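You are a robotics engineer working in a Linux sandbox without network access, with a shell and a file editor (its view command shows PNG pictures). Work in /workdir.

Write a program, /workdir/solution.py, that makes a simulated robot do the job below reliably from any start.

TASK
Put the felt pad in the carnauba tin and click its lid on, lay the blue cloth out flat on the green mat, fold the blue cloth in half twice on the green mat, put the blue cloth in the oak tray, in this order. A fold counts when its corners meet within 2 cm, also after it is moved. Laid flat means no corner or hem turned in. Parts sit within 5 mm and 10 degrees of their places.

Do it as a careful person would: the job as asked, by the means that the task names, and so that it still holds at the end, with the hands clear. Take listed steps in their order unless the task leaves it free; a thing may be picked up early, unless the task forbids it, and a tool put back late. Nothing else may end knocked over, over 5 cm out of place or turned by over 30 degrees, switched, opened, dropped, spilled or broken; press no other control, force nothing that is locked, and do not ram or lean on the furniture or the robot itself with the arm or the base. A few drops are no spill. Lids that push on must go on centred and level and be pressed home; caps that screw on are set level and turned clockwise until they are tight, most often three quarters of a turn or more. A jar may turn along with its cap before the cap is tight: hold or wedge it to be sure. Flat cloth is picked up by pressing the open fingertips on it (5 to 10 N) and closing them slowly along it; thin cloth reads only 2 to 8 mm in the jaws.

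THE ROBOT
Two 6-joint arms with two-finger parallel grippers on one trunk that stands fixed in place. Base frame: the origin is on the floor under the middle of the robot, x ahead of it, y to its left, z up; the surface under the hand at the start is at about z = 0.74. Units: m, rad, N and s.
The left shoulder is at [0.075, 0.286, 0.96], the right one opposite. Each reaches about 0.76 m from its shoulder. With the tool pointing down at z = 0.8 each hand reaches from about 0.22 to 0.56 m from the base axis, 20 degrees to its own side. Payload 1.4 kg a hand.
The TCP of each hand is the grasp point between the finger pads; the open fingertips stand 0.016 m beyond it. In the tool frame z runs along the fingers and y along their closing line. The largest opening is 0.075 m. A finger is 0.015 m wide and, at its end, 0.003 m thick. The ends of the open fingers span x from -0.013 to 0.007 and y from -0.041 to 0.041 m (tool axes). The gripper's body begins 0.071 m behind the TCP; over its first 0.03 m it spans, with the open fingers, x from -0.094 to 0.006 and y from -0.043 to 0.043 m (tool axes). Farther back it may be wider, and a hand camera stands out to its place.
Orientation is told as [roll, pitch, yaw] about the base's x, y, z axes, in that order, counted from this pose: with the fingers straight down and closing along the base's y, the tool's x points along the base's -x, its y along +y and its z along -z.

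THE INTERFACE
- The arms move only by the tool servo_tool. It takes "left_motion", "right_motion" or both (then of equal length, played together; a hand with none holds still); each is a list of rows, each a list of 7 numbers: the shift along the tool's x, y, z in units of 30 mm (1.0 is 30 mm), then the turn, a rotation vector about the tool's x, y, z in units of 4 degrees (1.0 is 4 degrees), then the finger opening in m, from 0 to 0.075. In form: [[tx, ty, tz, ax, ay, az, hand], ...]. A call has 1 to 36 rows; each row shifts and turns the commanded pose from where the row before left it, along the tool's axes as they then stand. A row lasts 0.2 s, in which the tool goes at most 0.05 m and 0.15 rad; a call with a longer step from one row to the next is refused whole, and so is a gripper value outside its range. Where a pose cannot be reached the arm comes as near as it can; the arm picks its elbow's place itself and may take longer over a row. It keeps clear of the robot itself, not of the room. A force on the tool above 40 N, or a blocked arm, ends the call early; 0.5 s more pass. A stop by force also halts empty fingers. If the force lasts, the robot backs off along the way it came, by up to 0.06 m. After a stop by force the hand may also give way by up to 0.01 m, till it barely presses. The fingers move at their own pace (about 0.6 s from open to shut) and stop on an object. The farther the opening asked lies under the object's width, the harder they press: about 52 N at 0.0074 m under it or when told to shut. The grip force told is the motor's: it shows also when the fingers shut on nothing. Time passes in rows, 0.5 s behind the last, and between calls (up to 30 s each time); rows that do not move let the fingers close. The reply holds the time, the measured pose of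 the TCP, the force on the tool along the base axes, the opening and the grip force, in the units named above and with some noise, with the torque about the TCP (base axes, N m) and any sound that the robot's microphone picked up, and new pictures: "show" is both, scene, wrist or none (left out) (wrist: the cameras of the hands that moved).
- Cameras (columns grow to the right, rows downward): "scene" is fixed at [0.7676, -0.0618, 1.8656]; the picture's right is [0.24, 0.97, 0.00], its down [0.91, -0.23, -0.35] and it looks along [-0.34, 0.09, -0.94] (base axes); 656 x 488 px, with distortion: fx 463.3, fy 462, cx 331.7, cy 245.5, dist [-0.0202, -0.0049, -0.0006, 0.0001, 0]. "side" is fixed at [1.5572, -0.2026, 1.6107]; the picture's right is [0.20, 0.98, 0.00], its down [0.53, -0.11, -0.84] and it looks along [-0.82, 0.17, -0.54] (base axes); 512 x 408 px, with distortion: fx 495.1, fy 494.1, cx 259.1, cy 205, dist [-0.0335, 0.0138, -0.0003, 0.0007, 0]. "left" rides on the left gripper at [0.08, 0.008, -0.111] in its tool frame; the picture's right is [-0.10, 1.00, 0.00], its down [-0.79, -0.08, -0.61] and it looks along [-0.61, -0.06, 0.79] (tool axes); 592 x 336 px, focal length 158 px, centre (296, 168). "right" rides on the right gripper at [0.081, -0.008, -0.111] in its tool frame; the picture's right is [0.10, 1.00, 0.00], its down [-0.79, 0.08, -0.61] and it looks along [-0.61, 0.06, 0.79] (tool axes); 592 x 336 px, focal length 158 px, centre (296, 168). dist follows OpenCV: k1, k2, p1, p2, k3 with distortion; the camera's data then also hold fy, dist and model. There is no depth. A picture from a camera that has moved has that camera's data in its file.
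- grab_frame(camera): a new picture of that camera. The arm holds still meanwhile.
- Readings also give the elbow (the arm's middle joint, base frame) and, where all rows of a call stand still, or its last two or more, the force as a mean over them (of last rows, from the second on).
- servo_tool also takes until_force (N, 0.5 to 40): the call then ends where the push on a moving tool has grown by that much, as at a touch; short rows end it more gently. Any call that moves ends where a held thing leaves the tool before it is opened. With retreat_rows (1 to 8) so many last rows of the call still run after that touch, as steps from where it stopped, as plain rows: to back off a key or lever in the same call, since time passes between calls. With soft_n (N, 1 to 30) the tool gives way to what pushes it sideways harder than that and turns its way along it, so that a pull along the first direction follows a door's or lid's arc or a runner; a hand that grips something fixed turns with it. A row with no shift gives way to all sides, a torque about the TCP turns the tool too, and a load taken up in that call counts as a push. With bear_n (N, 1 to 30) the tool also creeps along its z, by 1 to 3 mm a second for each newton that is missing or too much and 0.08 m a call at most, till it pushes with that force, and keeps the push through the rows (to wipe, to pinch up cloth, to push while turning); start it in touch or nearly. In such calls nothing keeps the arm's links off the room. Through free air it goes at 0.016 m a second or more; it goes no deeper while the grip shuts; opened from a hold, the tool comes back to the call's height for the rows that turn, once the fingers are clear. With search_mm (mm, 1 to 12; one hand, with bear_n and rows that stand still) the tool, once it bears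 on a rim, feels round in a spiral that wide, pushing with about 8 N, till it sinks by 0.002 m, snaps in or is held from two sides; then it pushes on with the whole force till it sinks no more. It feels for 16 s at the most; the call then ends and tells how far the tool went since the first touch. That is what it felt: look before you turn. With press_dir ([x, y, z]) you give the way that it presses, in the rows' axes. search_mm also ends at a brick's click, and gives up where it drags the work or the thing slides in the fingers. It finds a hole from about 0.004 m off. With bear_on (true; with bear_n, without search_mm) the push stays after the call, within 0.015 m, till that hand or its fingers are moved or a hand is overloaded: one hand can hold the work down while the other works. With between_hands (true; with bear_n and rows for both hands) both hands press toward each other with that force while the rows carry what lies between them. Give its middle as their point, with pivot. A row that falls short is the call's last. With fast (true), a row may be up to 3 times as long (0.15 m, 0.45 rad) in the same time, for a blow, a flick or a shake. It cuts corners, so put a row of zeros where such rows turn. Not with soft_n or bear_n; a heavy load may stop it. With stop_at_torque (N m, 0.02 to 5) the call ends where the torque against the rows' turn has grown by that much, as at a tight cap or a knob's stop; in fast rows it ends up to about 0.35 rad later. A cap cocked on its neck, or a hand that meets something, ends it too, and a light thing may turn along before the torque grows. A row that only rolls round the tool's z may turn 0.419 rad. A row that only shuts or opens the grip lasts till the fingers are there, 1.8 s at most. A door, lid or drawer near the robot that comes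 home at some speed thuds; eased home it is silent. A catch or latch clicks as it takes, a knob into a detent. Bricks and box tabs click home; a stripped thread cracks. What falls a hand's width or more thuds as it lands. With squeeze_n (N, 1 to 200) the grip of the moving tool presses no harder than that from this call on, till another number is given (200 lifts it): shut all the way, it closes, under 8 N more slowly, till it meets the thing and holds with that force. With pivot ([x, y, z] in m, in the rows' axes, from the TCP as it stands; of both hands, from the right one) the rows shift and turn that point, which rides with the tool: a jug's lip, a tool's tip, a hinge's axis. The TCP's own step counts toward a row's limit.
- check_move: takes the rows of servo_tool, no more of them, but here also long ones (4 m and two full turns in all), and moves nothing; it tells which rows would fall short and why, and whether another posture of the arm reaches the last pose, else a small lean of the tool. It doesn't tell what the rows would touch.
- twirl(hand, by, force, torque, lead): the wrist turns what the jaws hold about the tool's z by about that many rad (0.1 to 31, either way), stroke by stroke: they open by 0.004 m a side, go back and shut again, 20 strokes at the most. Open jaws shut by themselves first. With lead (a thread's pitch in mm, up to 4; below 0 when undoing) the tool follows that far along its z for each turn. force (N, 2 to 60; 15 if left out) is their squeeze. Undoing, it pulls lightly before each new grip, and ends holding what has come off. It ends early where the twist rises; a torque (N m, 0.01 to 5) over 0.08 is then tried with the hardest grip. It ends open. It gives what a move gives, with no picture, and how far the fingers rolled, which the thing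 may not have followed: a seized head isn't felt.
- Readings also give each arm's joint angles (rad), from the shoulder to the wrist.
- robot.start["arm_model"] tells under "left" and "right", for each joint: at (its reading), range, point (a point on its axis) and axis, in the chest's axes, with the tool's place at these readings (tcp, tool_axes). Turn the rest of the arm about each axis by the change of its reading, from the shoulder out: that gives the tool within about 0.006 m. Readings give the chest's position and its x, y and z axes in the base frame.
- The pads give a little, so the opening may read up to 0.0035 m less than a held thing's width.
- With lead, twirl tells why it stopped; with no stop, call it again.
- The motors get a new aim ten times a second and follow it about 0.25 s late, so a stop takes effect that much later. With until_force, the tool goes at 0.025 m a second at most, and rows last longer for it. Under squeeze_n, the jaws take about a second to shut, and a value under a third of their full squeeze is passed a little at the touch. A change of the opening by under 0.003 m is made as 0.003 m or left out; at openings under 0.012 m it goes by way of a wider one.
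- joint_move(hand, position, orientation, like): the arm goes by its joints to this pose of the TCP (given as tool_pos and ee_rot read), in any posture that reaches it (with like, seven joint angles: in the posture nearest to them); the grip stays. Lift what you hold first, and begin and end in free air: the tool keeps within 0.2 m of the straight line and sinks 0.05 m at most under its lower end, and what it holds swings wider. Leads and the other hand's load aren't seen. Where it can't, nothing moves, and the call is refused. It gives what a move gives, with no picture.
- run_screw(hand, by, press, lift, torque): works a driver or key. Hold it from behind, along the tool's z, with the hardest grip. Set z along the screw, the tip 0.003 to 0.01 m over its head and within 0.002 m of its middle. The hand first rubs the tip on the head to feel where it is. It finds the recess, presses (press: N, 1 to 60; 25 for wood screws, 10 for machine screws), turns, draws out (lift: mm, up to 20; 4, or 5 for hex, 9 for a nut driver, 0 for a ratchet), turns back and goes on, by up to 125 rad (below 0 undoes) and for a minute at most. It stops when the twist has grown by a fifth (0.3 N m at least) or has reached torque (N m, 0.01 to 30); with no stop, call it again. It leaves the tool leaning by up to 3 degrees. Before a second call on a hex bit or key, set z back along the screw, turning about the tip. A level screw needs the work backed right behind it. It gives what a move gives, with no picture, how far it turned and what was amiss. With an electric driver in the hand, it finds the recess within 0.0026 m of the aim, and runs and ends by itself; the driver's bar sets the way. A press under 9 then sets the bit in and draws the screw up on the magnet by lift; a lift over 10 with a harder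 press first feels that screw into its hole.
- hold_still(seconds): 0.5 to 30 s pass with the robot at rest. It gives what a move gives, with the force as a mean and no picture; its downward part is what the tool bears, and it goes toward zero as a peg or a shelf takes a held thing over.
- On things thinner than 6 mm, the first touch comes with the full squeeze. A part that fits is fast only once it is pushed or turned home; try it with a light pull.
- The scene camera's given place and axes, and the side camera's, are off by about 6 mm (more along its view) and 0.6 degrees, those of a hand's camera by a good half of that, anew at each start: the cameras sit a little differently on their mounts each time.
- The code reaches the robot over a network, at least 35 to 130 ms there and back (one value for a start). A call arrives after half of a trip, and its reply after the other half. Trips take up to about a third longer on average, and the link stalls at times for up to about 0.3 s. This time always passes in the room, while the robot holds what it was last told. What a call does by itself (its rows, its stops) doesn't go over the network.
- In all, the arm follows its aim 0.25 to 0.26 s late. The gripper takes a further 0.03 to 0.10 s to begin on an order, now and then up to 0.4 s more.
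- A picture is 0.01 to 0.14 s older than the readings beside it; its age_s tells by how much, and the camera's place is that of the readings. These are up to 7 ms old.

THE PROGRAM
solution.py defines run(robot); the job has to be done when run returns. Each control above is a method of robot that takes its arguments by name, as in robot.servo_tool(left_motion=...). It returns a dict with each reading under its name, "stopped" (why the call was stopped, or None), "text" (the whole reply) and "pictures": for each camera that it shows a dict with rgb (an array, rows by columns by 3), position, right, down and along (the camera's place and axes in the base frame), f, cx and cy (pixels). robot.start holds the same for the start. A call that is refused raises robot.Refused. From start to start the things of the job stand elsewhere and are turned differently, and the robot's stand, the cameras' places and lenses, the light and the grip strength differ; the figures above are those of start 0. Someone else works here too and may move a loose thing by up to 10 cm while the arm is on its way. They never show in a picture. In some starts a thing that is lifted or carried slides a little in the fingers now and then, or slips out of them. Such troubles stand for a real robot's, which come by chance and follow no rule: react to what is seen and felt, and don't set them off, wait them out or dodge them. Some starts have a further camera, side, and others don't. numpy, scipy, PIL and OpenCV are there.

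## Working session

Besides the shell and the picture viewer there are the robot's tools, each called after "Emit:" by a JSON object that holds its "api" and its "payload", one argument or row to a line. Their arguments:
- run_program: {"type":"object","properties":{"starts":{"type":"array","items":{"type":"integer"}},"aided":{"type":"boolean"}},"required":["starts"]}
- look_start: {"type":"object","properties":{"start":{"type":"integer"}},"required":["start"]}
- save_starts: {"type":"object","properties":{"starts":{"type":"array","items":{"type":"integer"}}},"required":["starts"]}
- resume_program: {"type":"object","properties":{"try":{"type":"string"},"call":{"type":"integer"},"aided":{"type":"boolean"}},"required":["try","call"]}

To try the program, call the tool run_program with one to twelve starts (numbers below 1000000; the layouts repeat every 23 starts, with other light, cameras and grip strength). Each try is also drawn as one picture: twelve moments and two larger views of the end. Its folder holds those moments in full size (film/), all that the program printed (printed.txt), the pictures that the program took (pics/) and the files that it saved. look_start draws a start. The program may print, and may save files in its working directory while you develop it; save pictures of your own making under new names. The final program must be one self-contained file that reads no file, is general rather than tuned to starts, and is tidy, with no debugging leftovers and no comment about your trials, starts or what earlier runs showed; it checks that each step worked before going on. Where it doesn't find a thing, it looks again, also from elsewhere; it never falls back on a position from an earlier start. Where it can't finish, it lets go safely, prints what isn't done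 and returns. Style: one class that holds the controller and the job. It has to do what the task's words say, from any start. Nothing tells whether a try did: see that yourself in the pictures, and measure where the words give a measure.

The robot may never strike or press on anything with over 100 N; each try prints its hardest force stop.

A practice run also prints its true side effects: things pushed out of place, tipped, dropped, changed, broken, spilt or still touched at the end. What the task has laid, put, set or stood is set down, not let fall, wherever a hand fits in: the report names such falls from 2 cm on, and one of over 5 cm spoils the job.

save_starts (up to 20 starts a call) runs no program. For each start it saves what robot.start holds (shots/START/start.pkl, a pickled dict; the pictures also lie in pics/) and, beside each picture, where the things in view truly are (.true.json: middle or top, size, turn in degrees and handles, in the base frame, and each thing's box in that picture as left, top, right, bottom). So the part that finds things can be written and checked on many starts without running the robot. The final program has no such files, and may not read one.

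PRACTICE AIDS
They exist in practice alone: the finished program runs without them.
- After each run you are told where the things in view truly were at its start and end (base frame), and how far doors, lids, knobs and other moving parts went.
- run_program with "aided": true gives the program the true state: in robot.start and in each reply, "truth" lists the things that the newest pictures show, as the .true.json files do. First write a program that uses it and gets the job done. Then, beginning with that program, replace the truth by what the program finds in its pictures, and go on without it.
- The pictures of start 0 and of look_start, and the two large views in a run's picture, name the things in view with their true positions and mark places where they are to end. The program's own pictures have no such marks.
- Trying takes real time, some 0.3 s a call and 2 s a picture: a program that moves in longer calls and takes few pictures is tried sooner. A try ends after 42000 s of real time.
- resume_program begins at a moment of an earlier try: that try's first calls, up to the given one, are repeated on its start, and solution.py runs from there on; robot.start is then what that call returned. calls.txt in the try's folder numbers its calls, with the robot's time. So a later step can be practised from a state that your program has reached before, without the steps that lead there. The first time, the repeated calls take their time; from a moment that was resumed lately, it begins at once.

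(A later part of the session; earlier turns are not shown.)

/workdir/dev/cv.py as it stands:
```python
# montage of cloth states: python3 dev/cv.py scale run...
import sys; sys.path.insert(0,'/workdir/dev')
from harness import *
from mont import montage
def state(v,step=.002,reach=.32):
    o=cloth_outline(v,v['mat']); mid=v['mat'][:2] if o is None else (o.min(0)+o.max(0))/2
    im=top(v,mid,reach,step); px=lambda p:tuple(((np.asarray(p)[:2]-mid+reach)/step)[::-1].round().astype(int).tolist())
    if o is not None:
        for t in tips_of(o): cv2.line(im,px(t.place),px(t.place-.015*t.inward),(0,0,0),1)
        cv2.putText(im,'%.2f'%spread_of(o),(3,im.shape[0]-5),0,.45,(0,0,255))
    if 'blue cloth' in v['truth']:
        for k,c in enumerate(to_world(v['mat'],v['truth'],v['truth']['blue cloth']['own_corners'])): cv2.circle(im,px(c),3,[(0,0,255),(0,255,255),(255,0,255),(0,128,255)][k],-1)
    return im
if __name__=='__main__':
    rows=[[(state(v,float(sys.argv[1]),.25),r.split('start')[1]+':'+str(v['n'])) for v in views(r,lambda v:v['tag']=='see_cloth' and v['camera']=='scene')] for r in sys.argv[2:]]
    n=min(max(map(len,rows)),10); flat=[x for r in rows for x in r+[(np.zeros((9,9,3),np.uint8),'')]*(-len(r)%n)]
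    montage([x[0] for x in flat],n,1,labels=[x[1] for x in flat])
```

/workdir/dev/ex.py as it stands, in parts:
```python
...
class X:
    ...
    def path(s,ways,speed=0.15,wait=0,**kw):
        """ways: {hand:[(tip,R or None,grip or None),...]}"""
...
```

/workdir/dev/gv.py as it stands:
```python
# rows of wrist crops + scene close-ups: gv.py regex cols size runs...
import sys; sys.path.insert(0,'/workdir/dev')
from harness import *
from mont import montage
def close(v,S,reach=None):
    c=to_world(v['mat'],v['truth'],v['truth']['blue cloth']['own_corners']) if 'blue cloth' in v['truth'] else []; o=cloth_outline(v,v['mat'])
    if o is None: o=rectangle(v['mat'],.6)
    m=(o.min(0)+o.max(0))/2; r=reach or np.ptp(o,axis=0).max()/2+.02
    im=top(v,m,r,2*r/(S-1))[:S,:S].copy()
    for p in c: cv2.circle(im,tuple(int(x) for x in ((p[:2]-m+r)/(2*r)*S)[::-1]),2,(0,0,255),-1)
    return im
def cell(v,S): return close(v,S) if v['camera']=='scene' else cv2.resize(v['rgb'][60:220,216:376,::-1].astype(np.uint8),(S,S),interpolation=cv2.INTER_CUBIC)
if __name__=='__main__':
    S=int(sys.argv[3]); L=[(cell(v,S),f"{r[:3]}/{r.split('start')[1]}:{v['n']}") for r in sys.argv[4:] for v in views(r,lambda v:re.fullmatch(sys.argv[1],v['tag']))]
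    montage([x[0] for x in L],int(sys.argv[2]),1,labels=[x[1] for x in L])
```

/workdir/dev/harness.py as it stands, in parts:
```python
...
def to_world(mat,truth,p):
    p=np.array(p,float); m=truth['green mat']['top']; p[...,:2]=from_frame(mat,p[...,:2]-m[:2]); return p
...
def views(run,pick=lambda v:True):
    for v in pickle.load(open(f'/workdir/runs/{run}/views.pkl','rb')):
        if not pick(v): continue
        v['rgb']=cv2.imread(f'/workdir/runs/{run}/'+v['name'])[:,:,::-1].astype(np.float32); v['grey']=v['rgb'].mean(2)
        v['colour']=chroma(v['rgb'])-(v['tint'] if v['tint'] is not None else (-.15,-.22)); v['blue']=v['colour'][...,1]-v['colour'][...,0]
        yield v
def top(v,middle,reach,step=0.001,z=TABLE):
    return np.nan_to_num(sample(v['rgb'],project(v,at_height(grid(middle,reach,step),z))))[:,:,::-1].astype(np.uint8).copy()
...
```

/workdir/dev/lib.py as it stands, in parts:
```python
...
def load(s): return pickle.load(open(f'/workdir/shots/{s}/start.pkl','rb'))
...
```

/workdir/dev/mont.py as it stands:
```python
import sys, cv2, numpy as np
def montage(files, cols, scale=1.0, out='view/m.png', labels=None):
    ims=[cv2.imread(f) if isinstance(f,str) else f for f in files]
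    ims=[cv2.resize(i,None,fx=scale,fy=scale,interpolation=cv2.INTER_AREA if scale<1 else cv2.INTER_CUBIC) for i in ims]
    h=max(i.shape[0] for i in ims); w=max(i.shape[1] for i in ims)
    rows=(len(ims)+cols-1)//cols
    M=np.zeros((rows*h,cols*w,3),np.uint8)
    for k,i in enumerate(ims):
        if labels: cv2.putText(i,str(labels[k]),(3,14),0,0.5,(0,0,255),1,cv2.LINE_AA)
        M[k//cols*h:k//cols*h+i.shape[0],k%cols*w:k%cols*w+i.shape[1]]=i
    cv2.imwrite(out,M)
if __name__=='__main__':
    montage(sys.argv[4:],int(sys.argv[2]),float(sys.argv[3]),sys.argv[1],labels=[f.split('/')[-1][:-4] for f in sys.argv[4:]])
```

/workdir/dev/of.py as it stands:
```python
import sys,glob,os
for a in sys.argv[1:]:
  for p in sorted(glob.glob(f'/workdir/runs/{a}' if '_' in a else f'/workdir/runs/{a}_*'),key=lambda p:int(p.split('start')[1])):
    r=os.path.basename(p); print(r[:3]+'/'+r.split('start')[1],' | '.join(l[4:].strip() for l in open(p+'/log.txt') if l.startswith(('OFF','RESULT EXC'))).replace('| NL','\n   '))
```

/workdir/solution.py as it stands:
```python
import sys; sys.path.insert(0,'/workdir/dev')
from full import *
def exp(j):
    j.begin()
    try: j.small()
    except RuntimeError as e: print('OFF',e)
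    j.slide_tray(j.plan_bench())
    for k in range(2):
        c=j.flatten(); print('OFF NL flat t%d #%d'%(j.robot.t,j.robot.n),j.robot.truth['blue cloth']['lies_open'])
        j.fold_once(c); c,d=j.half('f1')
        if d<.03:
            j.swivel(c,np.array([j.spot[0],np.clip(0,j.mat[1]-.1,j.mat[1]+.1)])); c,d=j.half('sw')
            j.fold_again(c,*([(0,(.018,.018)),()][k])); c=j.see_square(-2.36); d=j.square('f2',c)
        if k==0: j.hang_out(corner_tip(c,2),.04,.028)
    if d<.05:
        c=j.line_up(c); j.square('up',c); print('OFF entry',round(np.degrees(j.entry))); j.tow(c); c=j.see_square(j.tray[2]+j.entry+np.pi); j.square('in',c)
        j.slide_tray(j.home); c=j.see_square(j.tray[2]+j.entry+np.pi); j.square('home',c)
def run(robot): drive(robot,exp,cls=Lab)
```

```bash
cd /workdir; python3 dev/of.py 066 | sed -E 's/ \| LAY/ L/g; s/\.0 (T)rue/T/g; s/\.0 (F)alse/F/g' | cut -c1-900
```

```text
066/0 pad t52 [-1,-2,8] | seat 0.3 | click 25 True | lid [ 2. -2.] | t87 [0,0,18] 
    flat t261 #147 0.97 | w 2.4 2.4 | drop [133,129,129,135] | f1 #163 [[53,5,0],[26,1,1]] 
    flat t487 #250 0.96 | w 3.4 2.5 | drop [129,132,121,116] | f1 #266 [[-6,-6,12],[16,7,0]] | sw #273 [[5,-8,9],[-4,11,0]] | w 3.7 3.0 | drop [151,125,119,112] | f2 #294 [[-2,7,0],[-14,-4,0],[1,5,1],[15,-8,12]] =31 | up #300 [[-1,6,0],[-13,-1,0],[0,3,3],[14,-9,15]] =32 | entry 45 | w3.2 37 | w3.2 45 | in #313 [[-3,5,0],[-2,-16,4],[18,-10,7],[-13,22,9]] =45 | home #314 [[-3,5,0],[-2,-16,4],[18,-10,7],[-13,22,9]] =45
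066/1 pad t53 [-2,2,19] | seat 3.6 | click 45 False | seat 3.6 | click 45 False | seat 2.2 | click 45 False | seat 0.1 | click 45 False | seat 0.8 | click 45 False | seat 0.5 | click 45 False | lid None | the lid was not found 
    flat t382 #253 0.99 | w 2.9 2.6 | drop [128,136,126,116] | f1 #268 [[10,-12,12],[-6,-4,13]] | sw #275 [[14,8,13],[3,-6,13]] | w 3.2 3.2 | drop [128,132,166,127] | f2 #292 [[-27,4,0],[12,-12,0],[7,1,5],[7,7,15]] =42 
    flat t671 #378 0.97 | w 2.9 3.2 | drop [131,136,121,115] | f1 #393 [[-10,-13,1],[-3,-25,1]] | sw #400 [[11,-4,3],[23,0,2]] | w 3.8 3.8 | drop [132,101,110,116] | f2 #420 [[-4,-1,0],[16,-5,8],[8,0,9],[-20,6,11]] =38 | up #432 [[-5,0,0],[-12,3,7],[15,-5,8],[2,2,11]] =28 | entry 225 | w3.8 29 | w3.8 32 | in #446 [[9,-7,0],[7,4,2],[3,7,7],[-19,-5,14]] =31 | home #447 [[9,-7,0],[7,4,2],[3,7,7],[-19,-5,14]] =31
066/2 pad t53 [1,0,8] | seat -0.0 | click 25 True | lid [1. 0.] | t83 [0,0,18] 
    flat t322 #180 0.97 | w 2.4 2.8 | drop [134,116,126,128] | f1 #195 [[-15,2,3],[-8,4,3]] | sw #202 [[-5,-15,4],[-6,-8,4]] | w 3.7 3.6 | drop [150,116,128,131] | f2 #219 [[2,2,0],[-13,7,0],[-8,5,6],[20,-15,6]] =40 
    flat t658 #322 0.96 | w 2.9 2.4 | drop [122,118,119,138] | f1 #338 [[13,-16,2],[-16,-9,9]] | sw #345 [[16,10,1],[8,-15,10]] | w 3.8 2.8 | drop [176,97,104,107] | f2 #366 [[-25,-2,0],[52,-20,1],[-13,14,2],[-14,9,10]] =78
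066/4 pad t59 [19,4,30] | seat 8.2 | seat 7.6 | seat 7.4 | seat 7.0 | seat 6.8 | seat 6.2 | lid None | the lid was not found | LT EXC RuntimeError('the cloth would not lie flat')
066/6 pad t53 [0,1,8] | seat 0.1 | click 21 True | lid [1. 1.] | t86 [0,0,18] | LT EXC RuntimeError('the cloth would not lie flat')
066/7 pad t55 [-1,-2,8] | seat 2.1 | click 21 True | lid [ 1. -1.] | t88 [0,0,18] | LT EXC RuntimeError('the cloth would not lie flat')
066/11 pad t54 [-1,1,8] | seat 0.4 | click 21 True | lid [ 2. -1.] | t87 [0,0,18] 
    flat t226 #135 1.0 | w 2.9 2.5 | drop [130,136,124,125] | f1 #151 [[15,-7,9],[0,-2,2]] | sw #158 [[10,15,11],[2,0,1]] | w 3.0 3.4 | drop [135,139,163,134] | f2 #175 [[-38,-8,0],[26,-12,5],[6,8,7],[6,11,14]] =64 
    flat t542 #272 0.97 | w 3.0 2.5 | drop [123,131,124,128] | f1 #287 [[6,30,0],[-12,-17,0]] | up #299 [[57,160,0],[40,135,0],[-57,-153,0],[-41,-142,0]] =333 | entry 135 | in #322 [[57,160,0],[40,135,0],[-57,-153,0],[-40,-142,0]] =333 | home #345 [[72,152,0],[55,127,0],[-70,-144,0],[-58,-135,11]] =328
066/12 pad t60 [1,0,8] | seat 0.5 | click 25 True | lid [2. 1.] | t96 [0,0,18] 
    flat t486 #252 0.99 | w 2.9 2.2 | drop [152,125,131,127] | f1 #267 [[-6,-8,0],[58,-23,7]] 
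    flat t924 #437 0.96 | w 2.9 2.4 | drop [137,139,127,125] | f1 #453 [[-7,14,3],[20,-12,6]] | sw #460 [[-15,-5,3],[11,20,6]] | w 3.7 3.2 | drop [104,107,125,105] | f2 #482 [[11,-6,0],[-5,-2,1],[-5,1,15],[-2,7,17]] =25 | up #494 [[-4,-2,0],[12,-6,1],[-5,2,16],[-3,7,17]] =26 | entry 45 | w3.2 28 | w3.2 22 | in #508 [[12,-4,0],[-5,8,6],[-5,-3,11],[-3,0,14]] =22 | home #521 [[12,-4,0],[-6,7,5],[-4,-3,11],[-2,0,14]] =22
066/16 pad t54 [1,0,8] | seat -0.3 | click 21 True | lid [3. 0.] | t84 [0,0,18] | LT EXC AttributeError("'NoneType' object has no attribute 'astype'")
066/21 pad t51 [2,1,8] | seat 0.2 | click 21 True | lid [ 1. -1.] | t83 [0,0,18] 
    flat t295 #167 0.99 | w 2.3 7.0 | drop [138,141,126,131] | f1 #182 [[-11,12,5],[-15,-16,0]] | sw #189 [[-15,-10,4],[-16,18,1]] | w 4.4 3.2 | drop [148,122,133,120] | f2 #208 [[-9,15,0],[23,-31,2],[-10,19,9],[-4,-3,10]] =61 | LT EXC RuntimeError('the cloth would not lie flat')
```

```bash
cd /workdir && cat > dev/f1v.py <<'E'
import sys; sys.path.insert(0,'/workdir/dev')
from gv import *
L=[]; key=sys.argv[1]
for r in sys.argv[3:]:
    V=pickle.load(open(f'runs/{r}/views.pkl','rb'))
    for i,v in enumerate(V):
        if v['tag']==key:
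            k=max(k for k in range(i) if V[k]['camera']=='scene'); ns=[x['n'] for x in V[k:i+1] if x['tag']!='over']
            L+=[(cell(x,int(sys.argv[2])),f"{r.split('start')[1]}:{x['n']}") for x in views(r,lambda x:x['n'] in ns)]
montage([x[0] for x in L],10,1,labels=[x[1] for x in L])
E
python3 dev/f1v.py f1 190 066_start{0,1,2,11,12,21}
```

```text
(no output)
```

View /workdir/view/m.png

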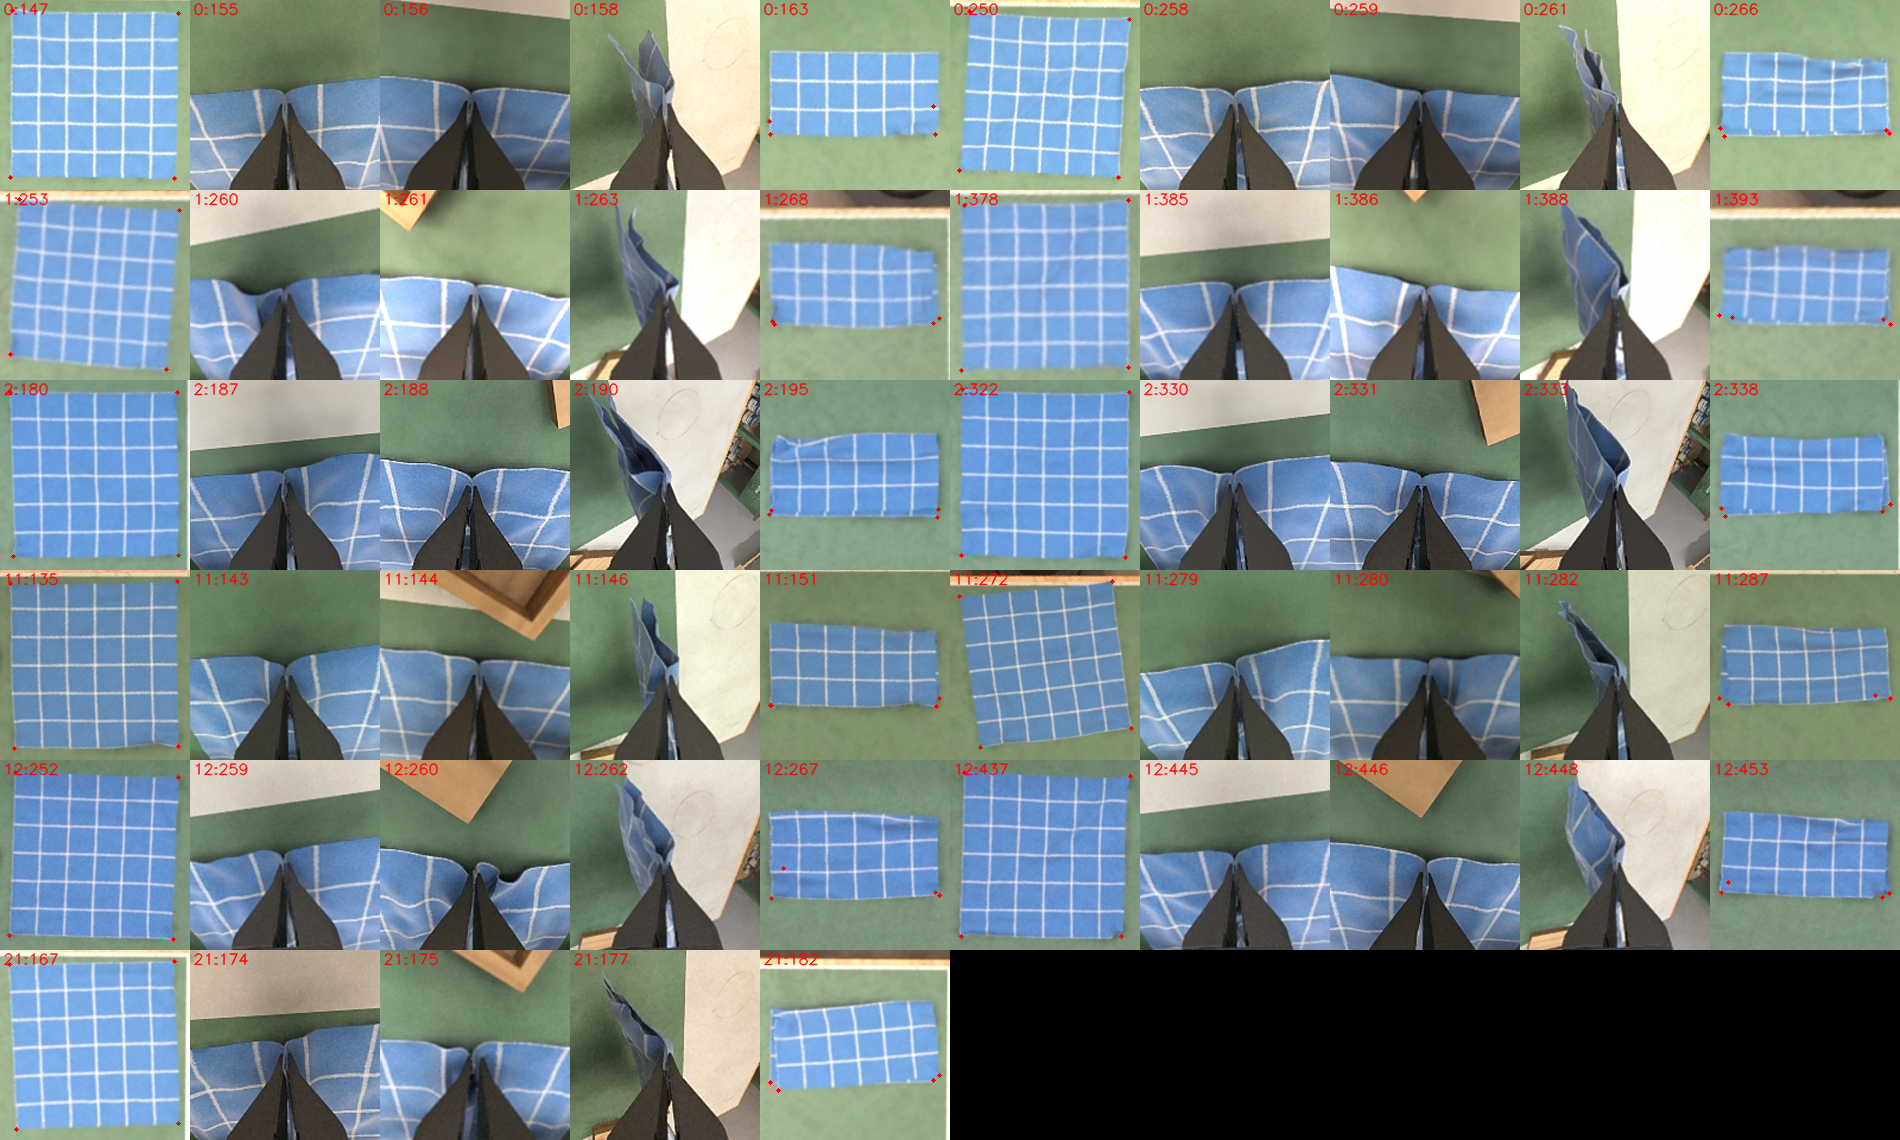

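```bash
cd /workdir && ls runs/053_start0 runs/056_start0; cat runs/053_start0/solution.py 2>/dev/null | head -40; cat dev/fold2.py; cut -c1-150 runs/053_start0/log.txt | head -30; sed -n '/flat t261/,/OFF f1/p' runs/066_start0/log.txt | cut -c1-150
```

```text
runs/053_start0:
calls.txt
film
film.png
job_used.py
log.txt
pics
printed.txt
solution.py
states.pkl
v
views.pkl

runs/056_start0:
calls.txt
film
film.png
job_used.py
log.txt
pics
printed.txt
solution.py
states.pkl
v
views.pkl
import sys; sys.path.insert(0,'/workdir/dev')
from fold2 import *
k=run_no()-49
F1=[dict(slow=12),dict(force=(3,3)),dict(opening=(.052,.052)),dict(opening=(.052,.052),slow=12,force=(4,4)),dict(opening=(.072,.072),slow=12,force=(4,4))]
F2=[dict(seq=False,slow=12,opening=(.05,.05)),dict(opening=(.05,.05),force=(0,8),inset=(.012,.028)),dict(seq=False,opening=(.072,.072),slow=12),dict(opening=(.05,.05),force=(6,6),inset=(.028,.008),slow=12),dict(seq=False,opening=(.056,.056),slow=12,force=(3,3))]
def exp(j):
    j.scene=j.look('scene','pre'); c,_=four_corners(cloth_outline(j.scene,j.mat))
    ridge(j,halving_line(j.scene,c,True),inset=(.012,.012),lean=.1,seq=False,**F1[k]); lay(j,np.array([.44,j.spot[1]]))
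    c,_=rep(j,'f1'); j.swivel(c,np.array([j.spot[0],0])); c,_=rep(j,'f1')
    ridge(j,halving_line(j.scene,c,True),**F2[k]); lay(j,np.array([.44,0])); rep(j,'f2')
def run(robot): drive(robot,exp,resume=('038_start0',113))
from fold1 import *
def run_no(): return int(os.path.basename(os.getcwd())[:3])
def offs(j,tag,cam='left'):
    j.look(cam,tag); t=j.corners(); D=length(t[:,None]-t)
    if D.max()>.15:
        pr=sorted([(a,b) for a in range(4) for b in range(a) if D[a,b]<.12],key=lambda p:-t[p[0],1]); s=str([((t[a]-t[b])*1000).round().astype(int).tolist() for a,b in pr])
    else: s=str(((t-at_height(t.mean(0),TABLE))*1000).round().astype(int).tolist())+' %.0f'%(D.max()*1000)
    print('OFF',tag,s.replace(', ',',')); return s.replace(', ',',')
def ridge(j,tips,inset=(.018,.018),opening=(.036,.036),lean=.45,force=(8,8),lift=.015,seq=True,slow=2,squeeze=200):
    G={h:j.grip_at(h,tips[h],i,lean) for h,i in zip(SIDE,inset)}; u=unit(G['right'][:3,3]-G['left'][:3,3]); far=length(G['right'][:3,3]-G['left'][:3,3])>.2
    j.travel({h:shifted(g,.05*UP-(0 if far else .055)*SIDE[h]*u) for h,g in G.items()},opening=opening[1],height=TABLE+.08); j.sweep(raised(G,.017)); j.settle(raised(G,.014),within=.002,tries=2)
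    R,L=G['right'],G['left']; j.look('left','over')
    if seq:
        j.go('right',R,pushing('right',R,-force[1]*UP),rows=2); j.go('right',None,opening=0.,rows=slow,squeeze_n=squeeze); j.go('right',R,shifted(R,lift*UP),rows=2); j.look('left','one')
        if force[0]>0: j.go('left',L,pushing('left',L,-force[0]*UP),rows=2,opening=opening[0])
        else: j.go('left',shifted(L,.004*UP),rows=2)
        j.go('left',None,opening=0.,rows=slow,squeeze_n=squeeze)
    else:
        j.sweep(G,{h:pushing(h,G[h],-f*UP) for h,f in zip(SIDE,force)},rows=2); j.sweep(dict.fromkeys(G),opening=0.,rows=slow,squeeze_n=squeeze); j.sweep(G,rows=2)
    j.sweep(raised(G,.02),rows=2); j.look('left','two'); j.look('right','two'); j.grips.update(G); print('OFF w',*['%.1f'%(j.width(h)*1000) for h in SIDE])
def lay(j,middle,tilt=.7,slack=0.,zend=.012):
    way=[(middle+[rest-CLOTH/4+.008,0],max(height,zend)) for rest,height in laying(CLOTH/2)]
    gap=line_between(j.grips)[2]-slack; j.hoist(way[0][0],gap,way[0][1]); j.look('left','hang'); print('OFF drop',*((np.mean([j.tip(h)[2] for h in SIDE])-j.corners()[:,2])*1000).round().astype(int))
    j.carry([j.lined_up(p,np.pi/2,gap,h,tilt) for p,h in way],.12); j.let_go(*SIDE,opening=.024); return offs(j,'free')
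def arch(j,tips,half=.056,feed=.025,force=6,lean=.7,off=.012):
    m=(tips['left'].place+tips['right'].place)/2; u=tips['right'].inward; e=heading(bearing(u)-np.pi/2)
    def st(d): return {h:j.reaching(h,at_height(m+s*d*e+s*off*u,TABLE+.003),lean,tips[h].yaw) for h,s in SIDE.items()}
    A=st(half); j.travel({h:shifted(g,.05*UP+at_height(.08*SIDE[h]*u,0)) for h,g in A.items()},opening=0.,height=TABLE+.08); j.sweep(raised(A,.017)); j.settle(raised(A,.014),within=.002,tries=2)
    j.sweep(A,{h:pushing(h,g,-force*UP) for h,g in A.items()},rows=2); B=st(half-feed)
    j.sweep({h:pushing(h,g,at_height(-SIDE[h]*e*force*.7,-force)) for h,g in B.items()},rows=8); j.look('left','one'); print('OFF fed',[round(float((j.tip(h)[:2]-m)@e*1000)) for h in SIDE])
    C={h:j.pose(h) for h in SIDE}; j.sweep(C,{h:shifted(g,.05*UP+at_height(.01*SIDE[h]*(u+e),0)) for h,g in C.items()},{h:shifted(g,.07*UP+at_height(.1*SIDE[h]*u,0)) for h,g in C.items()},rows=2)
def clasp(j,tips,inset=(.018,.018),opening=.06,lean=.45,z=.005,slow=8):
    G={h:shifted(j.grip_at(h,tips[h],i,lean),z*UP) for h,i in zip(SIDE,inset)}; u=unit(G['right'][:3,3]-G['left'][:3,3])
    j.sweep({h:shifted(g,.06*UP-.055*SIDE[h]*u) for h,g in G.items()},opening=opening); j.sweep(raised(G,.012)); j.settle(raised(G,.008),within=.002,tries=2); j.sweep(G,rows=2); j.look('left','over'); j.look('right','over')
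    j.sweep(dict.fromkeys(G),opening=0.,rows=slow,squeeze_n=200)
    j.sweep(raised(G,.02),rows=2); j.look('left','two'); j.look('right','two'); j.grips.update(G); print('OFF w',*['%.1f'%(j.width(h)*1000) for h in SIDE])
def sq(j,tag):
    c,_=rep(j,tag); t=j.corners(); k=length(c-t.mean(0)[:2]).argmax(); c=np.roll(c,-k,0); f=np.r_[t.mean(0)[:2],bearing(c[2]-c[0])-np.pi/4]
    print('OFF',tag,str((np.c_[into_frame(f,t),t[:,2]-t[:,2].min()]*1000).round().astype(int).tolist()).replace(' ',''),'%.0f'%(length(t[:,None]-t).max()*1000)); return c
def steer(j,middle,goal,angle,force=5):
    yaw=outward('right',(middle+goal)/2)-angle/2
    poses=[j.reaching("right",at_height(middle+part*(goal-middle),TABLE+0.006),yaw=yaw+part*angle) for part in np.linspace(0,1,20)]
    j.travel({"right":shifted(poses[0],0.025*UP)},opening=OPEN); j.go("right",poses[0],pushing("right",poses[0],-force*UP),rows=2)
    j.go("right",*(pushing("right",pose,-force*UP) for pose in poses),speed=0.08,rest=1); j.go("right",shifted(j.pose("right"),0.04*UP))
def tow(j,c,goal,inset=.025,opening=.05,high=.048,force=5,slow=10):
    tip=corner_tip(c,0); j.pinch({'right':tip},inset,opening,.1,force,slow); print('OFF w',j.width('right')); j.look('right','two'); g=j.grips['right']; d=goal-c.mean(0); D=length(d)
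    way=[{'right':shifted(g,at_height(far*unit(d),h))} for far,h in ((.015,high),(.15,high),(D-.06,.035),(D,.016))]
    j.carry(way[:2],.08); j.look('right','two'); j.carry(way[2:],.08); j.look('right','two'); j.let_go('right')
def tow2(j,c,tip,goal,inset,opening,high=.044,force=4,slow=10,tilt=0.):
    a=bearing(tip.inward); o=outward('right',(tip.place+goal)/2); tip=tip._replace(yaw=o+wrapped(a+np.pi/2-o,np.pi))
    j.pinch({'right':tip},inset,opening,0.,force,slow); print('OFF w',j.width('right')); j.look('right','two'); g=j.grips['right']; d=goal-c.mean(0); D=length(d)
    way=[{'right':tilted(shifted(g,at_height(far*unit(d),h)),a,tilt)} for far,h in ((.015,high),(.15,high),(D-.06,.035),(D,.018))]
    j.carry(way[:2],.08); j.look('right','two'); j.carry(way[2:],.08); j.look('right','two'); j.let_go('right',opening=.024)
#115 t215+5.4 ridge l[0.413 0.158 0.793] F[0 0 0] w72.0 g0 r[ 0.426 -0.142  0.792] F[1 0 0] w72.0 g0 
#116 t216+0.8 sweep l[0.412 0.159 0.759] F[ 0 -1  1] w72.0 g0 r[ 0.424 -0.142  0.758] F[-1  0  1] w72.0 g0 
#117 t217+1.0 settle l[0.413 0.159 0.754] F[0 0 0] w72.0 g0 r[ 0.424 -0.141  0.755] F[0 0 0] w72.0 g0 
#119 t219+1.5 sweep l[0.414 0.159 0.742] F[ 0 -1  7] w72.0 g0 r[ 0.424 -0.141  0.741] F[1 0 5] w72.0 g0 
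#120 t222+3.5 sweep l[0.412 0.16  0.742] F[ 0 -1  5] w2.4 g52 r[ 0.423 -0.142  0.741] F[1 1 3] w2.4 g52 
#121 t223+1.0 sweep l[0.412 0.159 0.743] F[-1  0  2] w2.4 g52 r[ 0.423 -0.141  0.742] F[ 0 -1  1] w2.4 g52 
#122 t224+1.0 sweep l[0.41  0.16  0.756] F[-1  2  0] w2.4 g52 r[ 0.421 -0.143  0.755] F[ 0  0 -1] w2.4 g52 
OFF w 2.4 2.4
#125 t228+3.8 sweep l[0.595 0.147 0.943] F[-6  2 -2] w2.4 g52 r[ 0.596 -0.149  0.942] F[0 0 1] w2.4 g52 
OFF drop 136 130 132 135
#127 t233+5.2 sweep l[0.365 0.152 0.749] F[0 0 0] w2.4 g52 r[ 0.367 -0.15   0.749] F[0 0 0] w2.4 g52 
#128 t234+1.0 sweep l[0.369 0.151 0.754] F[ 0  0 -1] w24.4 g0 r[ 0.368 -0.15   0.752] F[-1  0 -1] w24.4 g0 
#129 t235+1.0 sweep l[0.348 0.153 0.794] F[ 0  1 -1] w24.4 g0 r[ 0.35  -0.151  0.792] F[ 1  0 -1] w24.4 g0 
OFF free [[0,0,-5],[1,0,1]]
#131 t241+5.5 park l[0.18 0.55 0.98] F[ 0 -1 -1] w75.0 g0 r[ 0.181 -0.549  0.981] F[0 1 0] w75.0 g0 
REP f1 # 132 sides [328. 162. 325. 162.] stray 3 [[0, -164, 4], [1, -164, 5], [-1, 164, 6], [-1, 164, 1]]
#133 t246+5.4 swivel l[0.473 0.13  0.772] F[ 1 -1  1] w0.0 g40 r[ 0.374 -0.132  0.769] F[0 0 0] w0.0 g39 
#134 t248+1.5 sweep l[0.471 0.133 0.741] F[-4  1  4] w0.0 g41 r[ 0.373 -0.135  0.741] F[0 0 6] w0.0 g40 
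#135 t252+4.8 sweep l[0.308 0.066 0.742] F[ 2  3 10] w0.0 g40 r[ 0.566 -0.066  0.741] F[-1 -1  7] w0.0 g39 
#136 t253+1.0 sweep l[0.308 0.056 0.779] F[ 0  0 -1] w0.0 g40 r[ 0.57  -0.057  0.772] F[ 0  0 -1] w0.0 g40 
#137 t258+4.2 park l[0.178 0.551 0.976] F[ 1  0 -1] w75.0 g0 
#138 t263+5.1 park r[ 0.178 -0.551  0.98 ] F[ 0 -1  1] w75.0 g0 
REP f1 # 139 sides [160. 328. 155. 327.] stray 4 [[162, -15, 4], [162, -14, 5], [-161, 15, 6], [-162, 15, 1]]
#140 t268+5.5 ridge l[0.441 0.119 0.792] F[1 0 0] w55.9 g0 r[ 0.432 -0.117  0.791] F[-2 -1  0] w55.9 g0 
#141 t269+1.0 sweep l[0.436 0.064 0.757] F[-3  1  1] w55.9 g0 r[ 0.432 -0.062  0.758] F[-2 -1  0] w55.9 g0 
#142 t270+1.2 settle l[0.439 0.061 0.754] F[-2  0  0] w55.9 g0 r[ 0.431 -0.059  0.754] F[ 0 -2  0] w55.9 g0 
#144 t272+1.5 sweep l[0.441 0.061 0.745] F[1 0 6] w55.9 g0 r[ 0.434 -0.059  0.744] F[0 0 6] w55.9 g0 
#145 t282+10.0 sweep l[0.44  0.06  0.745] F[0 1 6] w8.9 g27 r[ 0.434 -0.059  0.744] F[-1 -1  5] w3.4 g52 
#146 t283+1.0 sweep l[0.44  0.059 0.746] F[0 0 3] w8.7 g27 r[ 0.434 -0.058  0.745] F[0 0 2] w3.4 g52 
#147 t284+1.0 sweep l[0.436 0.061 0.756] F[ 1 -2  0] w8.5 g26 r[ 0.431 -0.06   0.755] F[0 0 1] w3.4 g51 
OFF NL flat t261 #147 0.97
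#148 t267+5.3 hover l[0.434 0.147 0.793] F[0 0 2] w71.8 g0 r[ 0.428 -0.156  0.793] F[0 1 0] w72.0 g0 
#149 t268+0.8 sweep l[0.435 0.148 0.761] F[-1  1  1] w71.8 g0 r[ 0.428 -0.154  0.762] F[0 0 0] w72.0 g0 
#150 t268+1.0 settle l[0.433 0.147 0.757] F[0 0 0] w71.8 g0 r[ 0.429 -0.153  0.757] F[-1  0 -1] w72.0 g0 
#151 t270+1.0 settle r[ 0.428 -0.152  0.756] F[0 0 0] w72.0 g0 
#152 t271+1.4 sweep l[0.434 0.148 0.742] F[0 0 7] w71.8 g0 r[ 0.427 -0.153  0.741] F[-2 -1  5] w72.0 g0 
#153 t276+5.4 sweep l[0.434 0.148 0.742] F[-1  0  7] w2.4 g52 r[ 0.426 -0.153  0.741] F[-1 -1  4] w2.4 g52 
#154 t278+1.6 sweep l[0.432 0.149 0.755] F[-1  0  0] w2.4 g52 r[ 0.425 -0.154  0.756] F[ 2  1 -2] w2.4 g52 
OFF w 2.4 2.4
#157 t281+3.5 sweep l[0.598 0.148 0.932] F[-3  0  0] w2.4 g52 r[ 0.6   -0.148  0.932] F[-2 -1  0] w2.4 g52 
OFF drop [133,129,129,135]
#159 t287+5.2 sweep l[0.379 0.15  0.749] F[ 0  0 -1] w2.4 g52 r[ 0.378 -0.151  0.748] F[ 2  0 -1] w2.4 g51 
#160 t288+1.0 sweep l[0.383 0.15  0.754] F[1 0 0] w24.4 g0 r[ 0.382 -0.15   0.753] F[0 1 0] w24.4 g0 
#161 t289+1.0 sweep l[0.362 0.152 0.793] F[ 1 -1 -1] w24.4 g0 r[ 0.361 -0.153  0.792] F[ 1  0 -2] w24.4 g0 
#162 t294+5.4 park l[0.179 0.55  0.978] F[-1 -1 -1] w74.8 g0 r[ 0.179 -0.55   0.98 ] F[0 1 0] w74.8 g0 
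OFF f1 #163 [[53,5,0],[26,1,1]]
```

```bash
cd /workdir && cat dev/fold1.py | cut -c1-260; for n in $(seq 18 48); do for d in runs/0${n}_*; do echo "$d $(grep -h -E '^REP' $d/log.txt | head -3 | sed 's/sides.*stray [0-9]*//; s/ //g' | tr '\n' ' ' | cut -c1-230)"; done; done | grep REP
```

```text
from harness import *
def ordered(j):
    c=j.corners(); return np.argsort((bearing(c[:,:2]-c[:,:2].mean(0))))
def fold1(j,rel=0.,turnto=None,inset=.02,opening=.038,off=(.014,.022),zend=.008,brush=0,arc=.105,side=0):
    j.look('scene','pre'); k=ordered(j); c=j.corners()[k][:,:2]
    ex=unit(c[1]+c[2]-c[0]-c[3]); ey=heading(bearing(ex)+np.pi/2); src={'left':c[3],'right':c[0]}; dst={'left':c[2],'right':c[1]}
    tips={}
    for h,s in SIDE.items():
        inw=heading(bearing(ex)+s*(-.785+rel)); p=src[h]+inset*unit(ex-s*ey)+side*unit(ex+s*ey); tips[h]=Tip(0,p-inset*inw,1.57,inw)
    ok=j.pinch(tips,inset,opening); print('PINCH',ok,[j.width(h) for h in SIDE])
    picks={h:j.tip(h)[:2] for h in SIDE}; drops={h:dst[h]-off[0]*ex-s*off[1]*ey for h,s in SIDE.items()}
    yaws={h:yaw_of(j.aim[h]) if turnto is None else s*turnto for h,s in SIDE.items()}
    way=[({h:drops[h]+(1-part)*ex*((picks[h]-drops[h])@ex) for h in SIDE},z) for part,z in((.25,arc*.85),(.55,arc),(.85,arc*.6),(1.,.02),(1,zend))]
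    j.carry(way,yaws,.12); j.snap('folded','left','right','side')
    j.sweep(dict.fromkeys(SIDE),opening=opening)
    if brush: j.sweep({h:shifted(j.aimed(h),at_height(brush*unit(ex+s*ey),0)) for h,s in SIDE.items()},speed=.06)
    j.sweep(raised({h:j.aimed(h) for h in SIDE},.05)); j.snap('free','left','right'); j.see_cloth(); c2=j.corners()[k]
    return f'top-bottom L{((c2[3]-c2[2])*1000).round()} R{((c2[0]-c2[1])*1000).round()} bottom moved {((c2[[2,1],:2]-c[[2,1]])*1000).round().tolist()}'
def rep(j,tag):
    o=j.see_cloth(); c,st=four_corners(o); t=j.corners(); D=length(t[:,None]-t)[np.triu_indices(4,1)]
    s=f'{tag}: sides {(length(c-np.roll(c,1,0))*1000).round()} stray {st*1000:.0f} d {np.sort(D*1000).round()} '; print('REP',s); return c,s
def mid1(j,c,inset=.015,trail=1):
    l,r=(c[2]+c[3])/2,(c[0]+c[1])/2; u=unit(l-r); mid=(l+r)/2
    ok=j.pinch({'left':Tip(0,l,3.14,-u),'right':Tip(0,r,3.14,u)},inset,.045); print('PINCH',ok,[j.width(h) for h in SIDE])
    gap=length(l-r)-2*inset-.004; Y={'left':-1.57,'right':1.57}; t=np.array([trail,0]); end=mid-.13*t
    j.carry([(abreast(mid,gap),.2),(abreast(end+.22*t,gap),.2)],Y,.15); j.snap('hang','side','left')
    j.carry([(abreast(end+.2*t,gap),.15),(abreast(end+.08*t,gap),.03),(abreast(end,gap),.005)],Y,.12); j.snap('laid','left')
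    j.let_go(*SIDE)
def mid2(j,c,h='right'):
    mid=c.mean(0); ex=unit(c[1]+c[2]-c[0]-c[3]); t=heading(bearing(ex)+np.pi/2)
    ok=j.pinch({h:Tip(0,mid,3.14,ex)},0,.05); print('PINCH',ok,j.width(h)); Y={h:yaw_of(j.aim[h])}; end=mid-.1*t
    j.carry([({h:mid},.2),({h:end+.22*t},.2)],Y,.15); j.snap('hang2','side')
    j.carry([({h:end+.2*t},.15),({h:end+.08*t},.03),({h:end},.005)],Y,.12); j.let_go(h)
def rep(j,tag):
    o=j.see_cloth(); c,st=four_corners(o); t=j.corners(); D=length(t[:,None]-t)
    pr=[((t[a]-t[b])*1000).round().astype(int).tolist() for a in range(4) for b in range(a) if D[a,b]<.1]
    s=f'{tag}: sides {(length(c-np.roll(c,1,0))*1000).round()} stray {st*1000:.0f} {pr if len(pr)<3 else ((t-at_height(t.mean(0),TABLE))*1000).round().astype(int).tolist()} max {max([length(p) for p in pr]+[0]):.0f} '; print('REP',s); return c,s
def topple(j,tips,lean=.1,peak=.155,sgn=1,drag=.02):
    ok=j.pinch(tips,.013,.045,lean); print('WIDTHS',ok,[j.width(h) for h in SIDE])
    m,a,g=j.span(); t=sgn*heading(a-np.pi/2)
    j.carry([j.lined_up(m+u*t,a,g-.003,h) for u,h in((.03,peak-.03),(.03,peak),(0,peak-.005),(-.07,peak*.6),(-.125-drag,.005))],.1,lean); j.snap('laid','left'); j.let_go(*SIDE)
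def sfold(j,tips,hem,angle,lean=.1,inset=.02,opening=.038,slack=.025,L=.298,fast=False):
    ok=j.pinch(tips,inset,opening,lean); print('WIDTHS',ok,[j.width(h) for h in SIDE]); j.snap('pinched','left','right')
    t=heading(angle-np.pi/2); g=j.span()[2]-slack
    j.hoist(hem-.04*t,angle,g,L+.02,lean); j.snap('hang','side')
    j.carry([j.lined_up(hem+u*t,angle,g,h) for u,h in((-.02,L-.02),(.215,.14),(.21,.09),(.11,.08))],.12,lean); j.snap('half','left','right')
    c=j.corners(); k=np.argsort(c[:,2]); lo=sorted(c[k[:2],:2],key=lambda p:-p@heading(angle)); m=(lo[0]+lo[1])/2; a=bearing(lo[0]-lo[1]); t=heading(a-np.pi/2)
    print('BOTTOM',m-hem,np.degrees(a-angle),length(lo[0]-lo[1]),g)
    j.carry([j.lined_up(m+u*t,a,g,h) for u,h in((.05,.04),(.018,.008))],.1,lean); j.snap('laid','left','right'); j.let_go(*SIDE)
def ctip(c,i): return Tip(c[i],1.57,unit(unit(c[i-1]-c[i])+unit(c[(i+1)%4]-c[i])))
def drag(j,h,p,shift,force=3,opening=0.,yaw=None):
    g=j.reaching(h,at_height(p,TABLE+.004),.1,yaw); j.travel({h:shifted(g,.03*UP)},opening=opening,height=TABLE+.05); j.settle({h:shifted(g,.02*UP)},within=.003,tries=1)
    j.look(h,'pre'); c0=j.corners()
    j.go(h,g,pushing(h,g,-force*UP),rows=2); t0=j.tip(h); e=shifted(g,at_height(shift,0)); j.go(h,pushing(h,e,-force*UP+force*at_height(unit(np.array(shift)),0)),rows=4); t1=j.tip(h)
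    j.go(h,placed(g,t1),placed(g,t1+.03*UP),rows=2); j.look(h,'drag'); d=((j.corners()-c0)*1000).round().astype(int).tolist()
    s=f'drag F{force} hand {((t1-t0)*1000).round()} corners {d}\n'; print(s); return s
def tray(j):
    w=j.w(j.robot.truth['oak tray floor']['top']); j.tray=np.r_[w[:2],bearing(j.true('oak tray')-w)]; return j.tray
def prep(j):
    j.calibrate(); j.spot=np.clip([.44,0],j.mat[:2]-.035,j.mat[:2]+.03)
    need=from_frame(tray(j),[[-.114,-.114],[.198,-.114],[.198,.114],[-.114,.114]])[:,1].max()-(j.spot[1]-CLOTH/2-.04)
    if need>.01: j.slide_tray(np.array([0,-need]))
    j.flatten(); tray(j); return 'flat %.2f #%d t%d '%(j.robot.truth['blue cloth']['lies_open'],j.robot.n,j.robot.t)
def rep(j,tag):
    o=j.see_cloth(); c,st=four_corners(o); t=j.corners(); D=np.sort(length(t[:,None]-t)[np.triu_indices(4,1)])*1000
    print('REP',tag,'#',j.robot.n,'sides',(length(c-np.roll(c,1,0))*1000).round(),'stray %.0f'%(st*1000),((t-at_height(t.mean(0),TABLE))*1000).round().astype(int).tolist())
    return c,f'{tag} {D[0]:.0f}/{D[1]:.0f} ' if tag=='f1' else f'{tag} {D[-1]:.0f} '
def quickpad(j):
    h='right'; P=lambda p,z: j.reaching(h,at_height(p,z)); tin=j.true('carnauba wax tin')
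    for k in range(3):
        pad=j.true('felt pad'); j.travel({h:P(pad,.785)},opening=.056); j.look(h,'pre')
        if length(pad-j.true('felt pad'))<.002: break
    j.go(h,P(pad,.759)); j.go(h,None,opening=0,squeeze_n=15); j.travel({h:P(tin,.81)}); j.settle({h:P(tin,.81)}); j.go(h,P(tin,.792)); j.go(h,None,opening=.048); j.park()
def pinch2(j,tips,inset,opening,lean,force,slide=0.,slow=2,lift=.015,rop=None):
    G={h:j.grip_at(h,t,inset,lean) for h,t in tips.items()}; u=unit(G['right'][:3,3]-G['left'][:3,3])
    j.travel({h:shifted(g,.05*UP-.055*SIDE[h]*u) for h,g in G.items()},opening=opening,height=TABLE+.08); j.sweep(raised(G,.017)); j.settle(raised(G,.014),within=.002,tries=2)
    R,L=G['right'],G['left']
    j.go('right',R,pushing('right',R,-6*UP),rows=2,opening=rop or opening); j.go('right',None,opening=0.,rows=2,squeeze_n=200); j.go('right',R,shifted(R,lift*UP),rows=2); j.look('left','one')
    j.go('left',L,pushing('left',L,-force*UP),rows=2)
    j.sweep({'left':pushing('left',shifted(L,slide*u),-force*UP+(force*.7 if slide else 0)*u),'right':shifted(R,lift*UP+slide*u)},opening=0.,rows=slow,squeeze_n=200)
    G={h:shifted(g,slide*u) for h,g in G.items()}; j.sweep(raised(G,.02),rows=2); j.look('left','two'); j.grips.update(G); return True
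runs/022_start7 REPf1:d[5.16.319.321.325.327.] REPf2:d[7.77.79.126.130.162.] 
runs/023_start7 REPf1:d[13.16.311.320.327.336.] REPf2:d[15.20.26.32.37.37.] REPtray:d[8.15.19.55.55.58.] 
runs/024_start7 REPf1:[[-54,25,0],[85,-7,0]]max85 
runs/025_start7 REPf1:[[22,-37,-2],[6,0,-10]]max43 
runs/026_start0 REPf1:[[58,15,0],[-59,-22,-4]]max63 
runs/027_start0 REPf1:[[-13,-4,-6],[-15,-23,25]]max37 
runs/028_start7 REPf2:[[14,7,4],[-4,-12,2]]max16 REPtray:[[-41,51,9],[-40,28,9],[12,2,9],[68,-81,9]]max100 
runs/031_start7 REPf1:[[-15,5,7],[10,4,3]]max17 REPf2:[[-12,51,1],[23,-41,11],[25,-63,1],[-36,53,1]]max99 REPtray:[[83,-202,9],[-4,18,17],[-39,107,1],[-40,76,15]]max98 
runs/032_start0 REPf1:[[-11,5,2],[18,15,-3]]max24 REPf2:[[13,1,5],[-3,4,6],[-21,5,1],[11,-10,1]]max35 REPtray:[[37,-56,15],[41,-43,27],[-105,132,1],[26,-32,19]]max27 
runs/034_start1 REPf1#149[[162,-32,2],[150,-51,17],[-155,43,2],[-157,40,1]] REPf2#162[[7,9,1],[10,-1,10],[-12,-15,1],[-5,8,3]] REPtray#175[[10,4,10],[1,5,34],[-17,-8,9],[5,0,10]] 
runs/034_start14 REPf1#150[[159,-35,7],[159,-36,1],[-160,31,13],[-157,39,10]] REPf2#164[[5,4,8],[6,-7,5],[2,1,3],[-14,3,1]] REPtray#178[[1,-18,34],[-4,-5,19],[2,-7,22],[0,30,10]] 
runs/034_start20 REPf1#141[[164,-36,4],[-157,32,2],[-161,37,3],[154,-33,2]] REPf2#155[[7,2,1],[1,-2,1],[-9,6,1],[2,-6,5]] REPtray#168[[9,-8,19],[-1,4,14],[-7,9,9],[0,-4,23]] 
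runs/034_start3 REPf1#95[[-163,39,1],[154,-28,1],[156,-41,6],[-147,29,14]] REPf2#105[[-163,39,1],[154,-28,1],[156,-41,6],[-147,29,14]] REPtray#114[[-163,39,1],[154,-28,1],[156,-41,6],[-147,29,14]] 
runs/034_start5 REPf1#130[[165,-33,5],[-153,38,5],[-167,27,1],[155,-32,3]] REPf2#144[[-8,27,1],[-17,5,1],[21,-32,1],[4,1,4]] REPtray#165[[-7,25,1],[-17,6,1],[21,-31,1],[2,0,5]] 
runs/034_start6 REPf1#249[[157,-34,16],[-155,37,1],[-161,36,1],[158,-39,2]] REPf2#262[[8,67,5],[-4,52,5],[-20,-56,2],[15,-62,1]] REPtray#276[[47,65,9],[26,48,9],[-44,-32,25],[-29,-80,9]] 
runs/034_start8 REPf1#138[[-161,33,1],[157,-33,3],[158,-37,15],[-154,37,7]] REPf2#151[[-8,-36,1],[34,-78,4],[-11,66,12],[-15,49,4]] REPtray#165[[-20,133,6],[-70,110,21],[46,-131,19],[44,-113,11]] 
runs/034_start9 REPf1#133[[164,-30,1],[154,-25,6],[-163,16,23],[-156,38,1]] REPf2#146[[10,-23,2],[16,24,1],[-36,21,1],[10,-22,1]] REPtray#160[[-51,7,14],[111,-102,20],[-46,26,18],[-15,70,1]] 
runs/035_start7 REPf1#109[[3,-164,18],[-6,-160,13],[1,163,1],[2,160,4]] REPf1#115[[123,-51,18],[117,-60,13],[-120,57,1],[-119,54,4]] REPf2#130[[36,-3,6],[47,-30,12],[-32,30,6],[-51,4,1]] 
runs/036_start0 REPf1#119[[4,-165,4],[4,-161,6],[-10,166,8],[3,159,1]] REPf1#125[[147,-74,3],[142,-69,6],[-150,67,8],[-139,77,1]] REPf2#140[[7,1,7],[-8,-4,10],[-4,2,1],[5,2,3]] 
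runs/038_start0 REPf1#126[[3,-166,4],[4,-160,6],[-10,166,7],[3,160,1]] REPf1#133[[166,-12,4],[158,-10,7],[-166,4,8],[-158,17,1]] REPf2#146[[17,-30,5],[-13,22,3],[-11,23,1],[8,-14,5]] 
runs/040_start0 REPf2#152[[11,-6,7],[-11,-2,6],[-5,5,1],[4,4,6]] 
runs/041_start0 REPf2#153[[56,-112,5],[-3,87,1],[-42,82,1],[-10,-57,1]] 
runs/042_start0 REPf2#153[[9,1,7],[-18,6,5],[1,-8,1],[8,2,3]] 
runs/043_start0 REPf2#159[[28,-25,4],[-5,18,9],[-12,-9,3],[-10,17,1]] 
runs/044_start0 REPf2#159[[78,-128,6],[-12,80,1],[-56,103,1],[-10,-56,1]] 
runs/045_start0 REPf2#159[[49,-104,5],[-17,80,4],[-9,83,1],[-24,-60,1]] 
runs/046_start0 REPf2#137[[2,-167,4],[4,-160,7],[-10,167,7],[4,159,1]] 
runs/047_start0 REPf2#137[[4,-165,3],[5,-160,6],[-10,167,8],[2,159,1]] 
runs/048_start0 REPf2#136[[5,-166,4],[5,-159,6],[-11,166,7],[2,159,1]] 
```

```bash
cd /workdir && cat dev/fv2.py; cat > dev/sq.py <<'E'
# sequence of scene views in a fixed window: sq.py size cols from to runs
import sys; sys.path.insert(0,'/workdir/dev')
from harness import *
from mont import montage
S=int(sys.argv[1]); L=[]
for r in sys.argv[5:]:
    log=open(f'runs/{r}/log.txt').read()
    for v in views(r,lambda v:v['camera']=='scene' and v['tag'] not in('calibrate','views_of') and int(sys.argv[3])<=v['n']<=int(sys.argv[4])):
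        m=np.array([.49,.08]); R=.35; im=top(v,m,R,2*R/(S-1))[:S,:S].copy()
        if 'blue cloth' in v['truth']:
            for p in to_world(v['mat'],v['truth'],v['truth']['blue cloth']['own_corners']): cv2.circle(im,tuple(int(x) for x in ((p[:2]-m+R)/(2*R)*S)[::-1]),2,(0,0,255),-1)
        L.append((im,f"{r.split('start')[1]}:{v['n']}"))
montage([x[0] for x in L],int(sys.argv[2]),1,labels=[x[1] for x in L])
E
python3 dev/sq.py 170 11 0 999 066_start{4,6,7,16}; for s in 4 6 7 16; do grep LAY runs/066_start$s/log.txt | tr '\n' ' ' | sed 's/LAY//g; s/\.0 True/T,/g; s/\.0 False/F,/g'; echo; done
```

```text
# last n scene states + hang views per run: python3 dev/fv2.py n cols runs...
import sys; sys.path.insert(0,'/workdir/dev')
from harness import *
from mont import montage
from cv import state
F=[]
for r in sys.argv[3:]:
    V=list(views(r,lambda v:v['camera']=='scene'))[-int(sys.argv[1]):]
    F+=[(state(v,.0023,.185),r.split('start')[1]+':'+str(v['n'])) for v in V]
montage([x[0] for x in F],int(sys.argv[2]),1,labels=[x[1] for x in F])
 0.11 -1F,  0.099 1F,  0.128 1F,  0.111 1F,  0.108 1F,  0.092 1F,  0.121 1F,  0.085 -1F,  0.016 1T,  0.052 -1F,  0.134 -1F,  0.062 1F,  0.033 -1F, 
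 0.11 -1F,  0.022 1T,  0.054 -1F,  0.018 1T,  0.044 -1F,  0.04 1F,  0.07 -1F,  0.05 1T,  0.048 -1F,  0.035 1T,  0.107 -1F,  0.061 1T,  0.051 -1F, 
 0.101 1F,  0.063 -1F,  0.026 1T,  0.043 -1F,  0.016 1T,  0.095 1F,  0.067 -1F,  0.059 1T,  0.061 -1F,  0.06 1T,  0.121 -1F,  0.129 1F, 
 0.159 1F,  0.177 1F,  0.161 -1F, 
```

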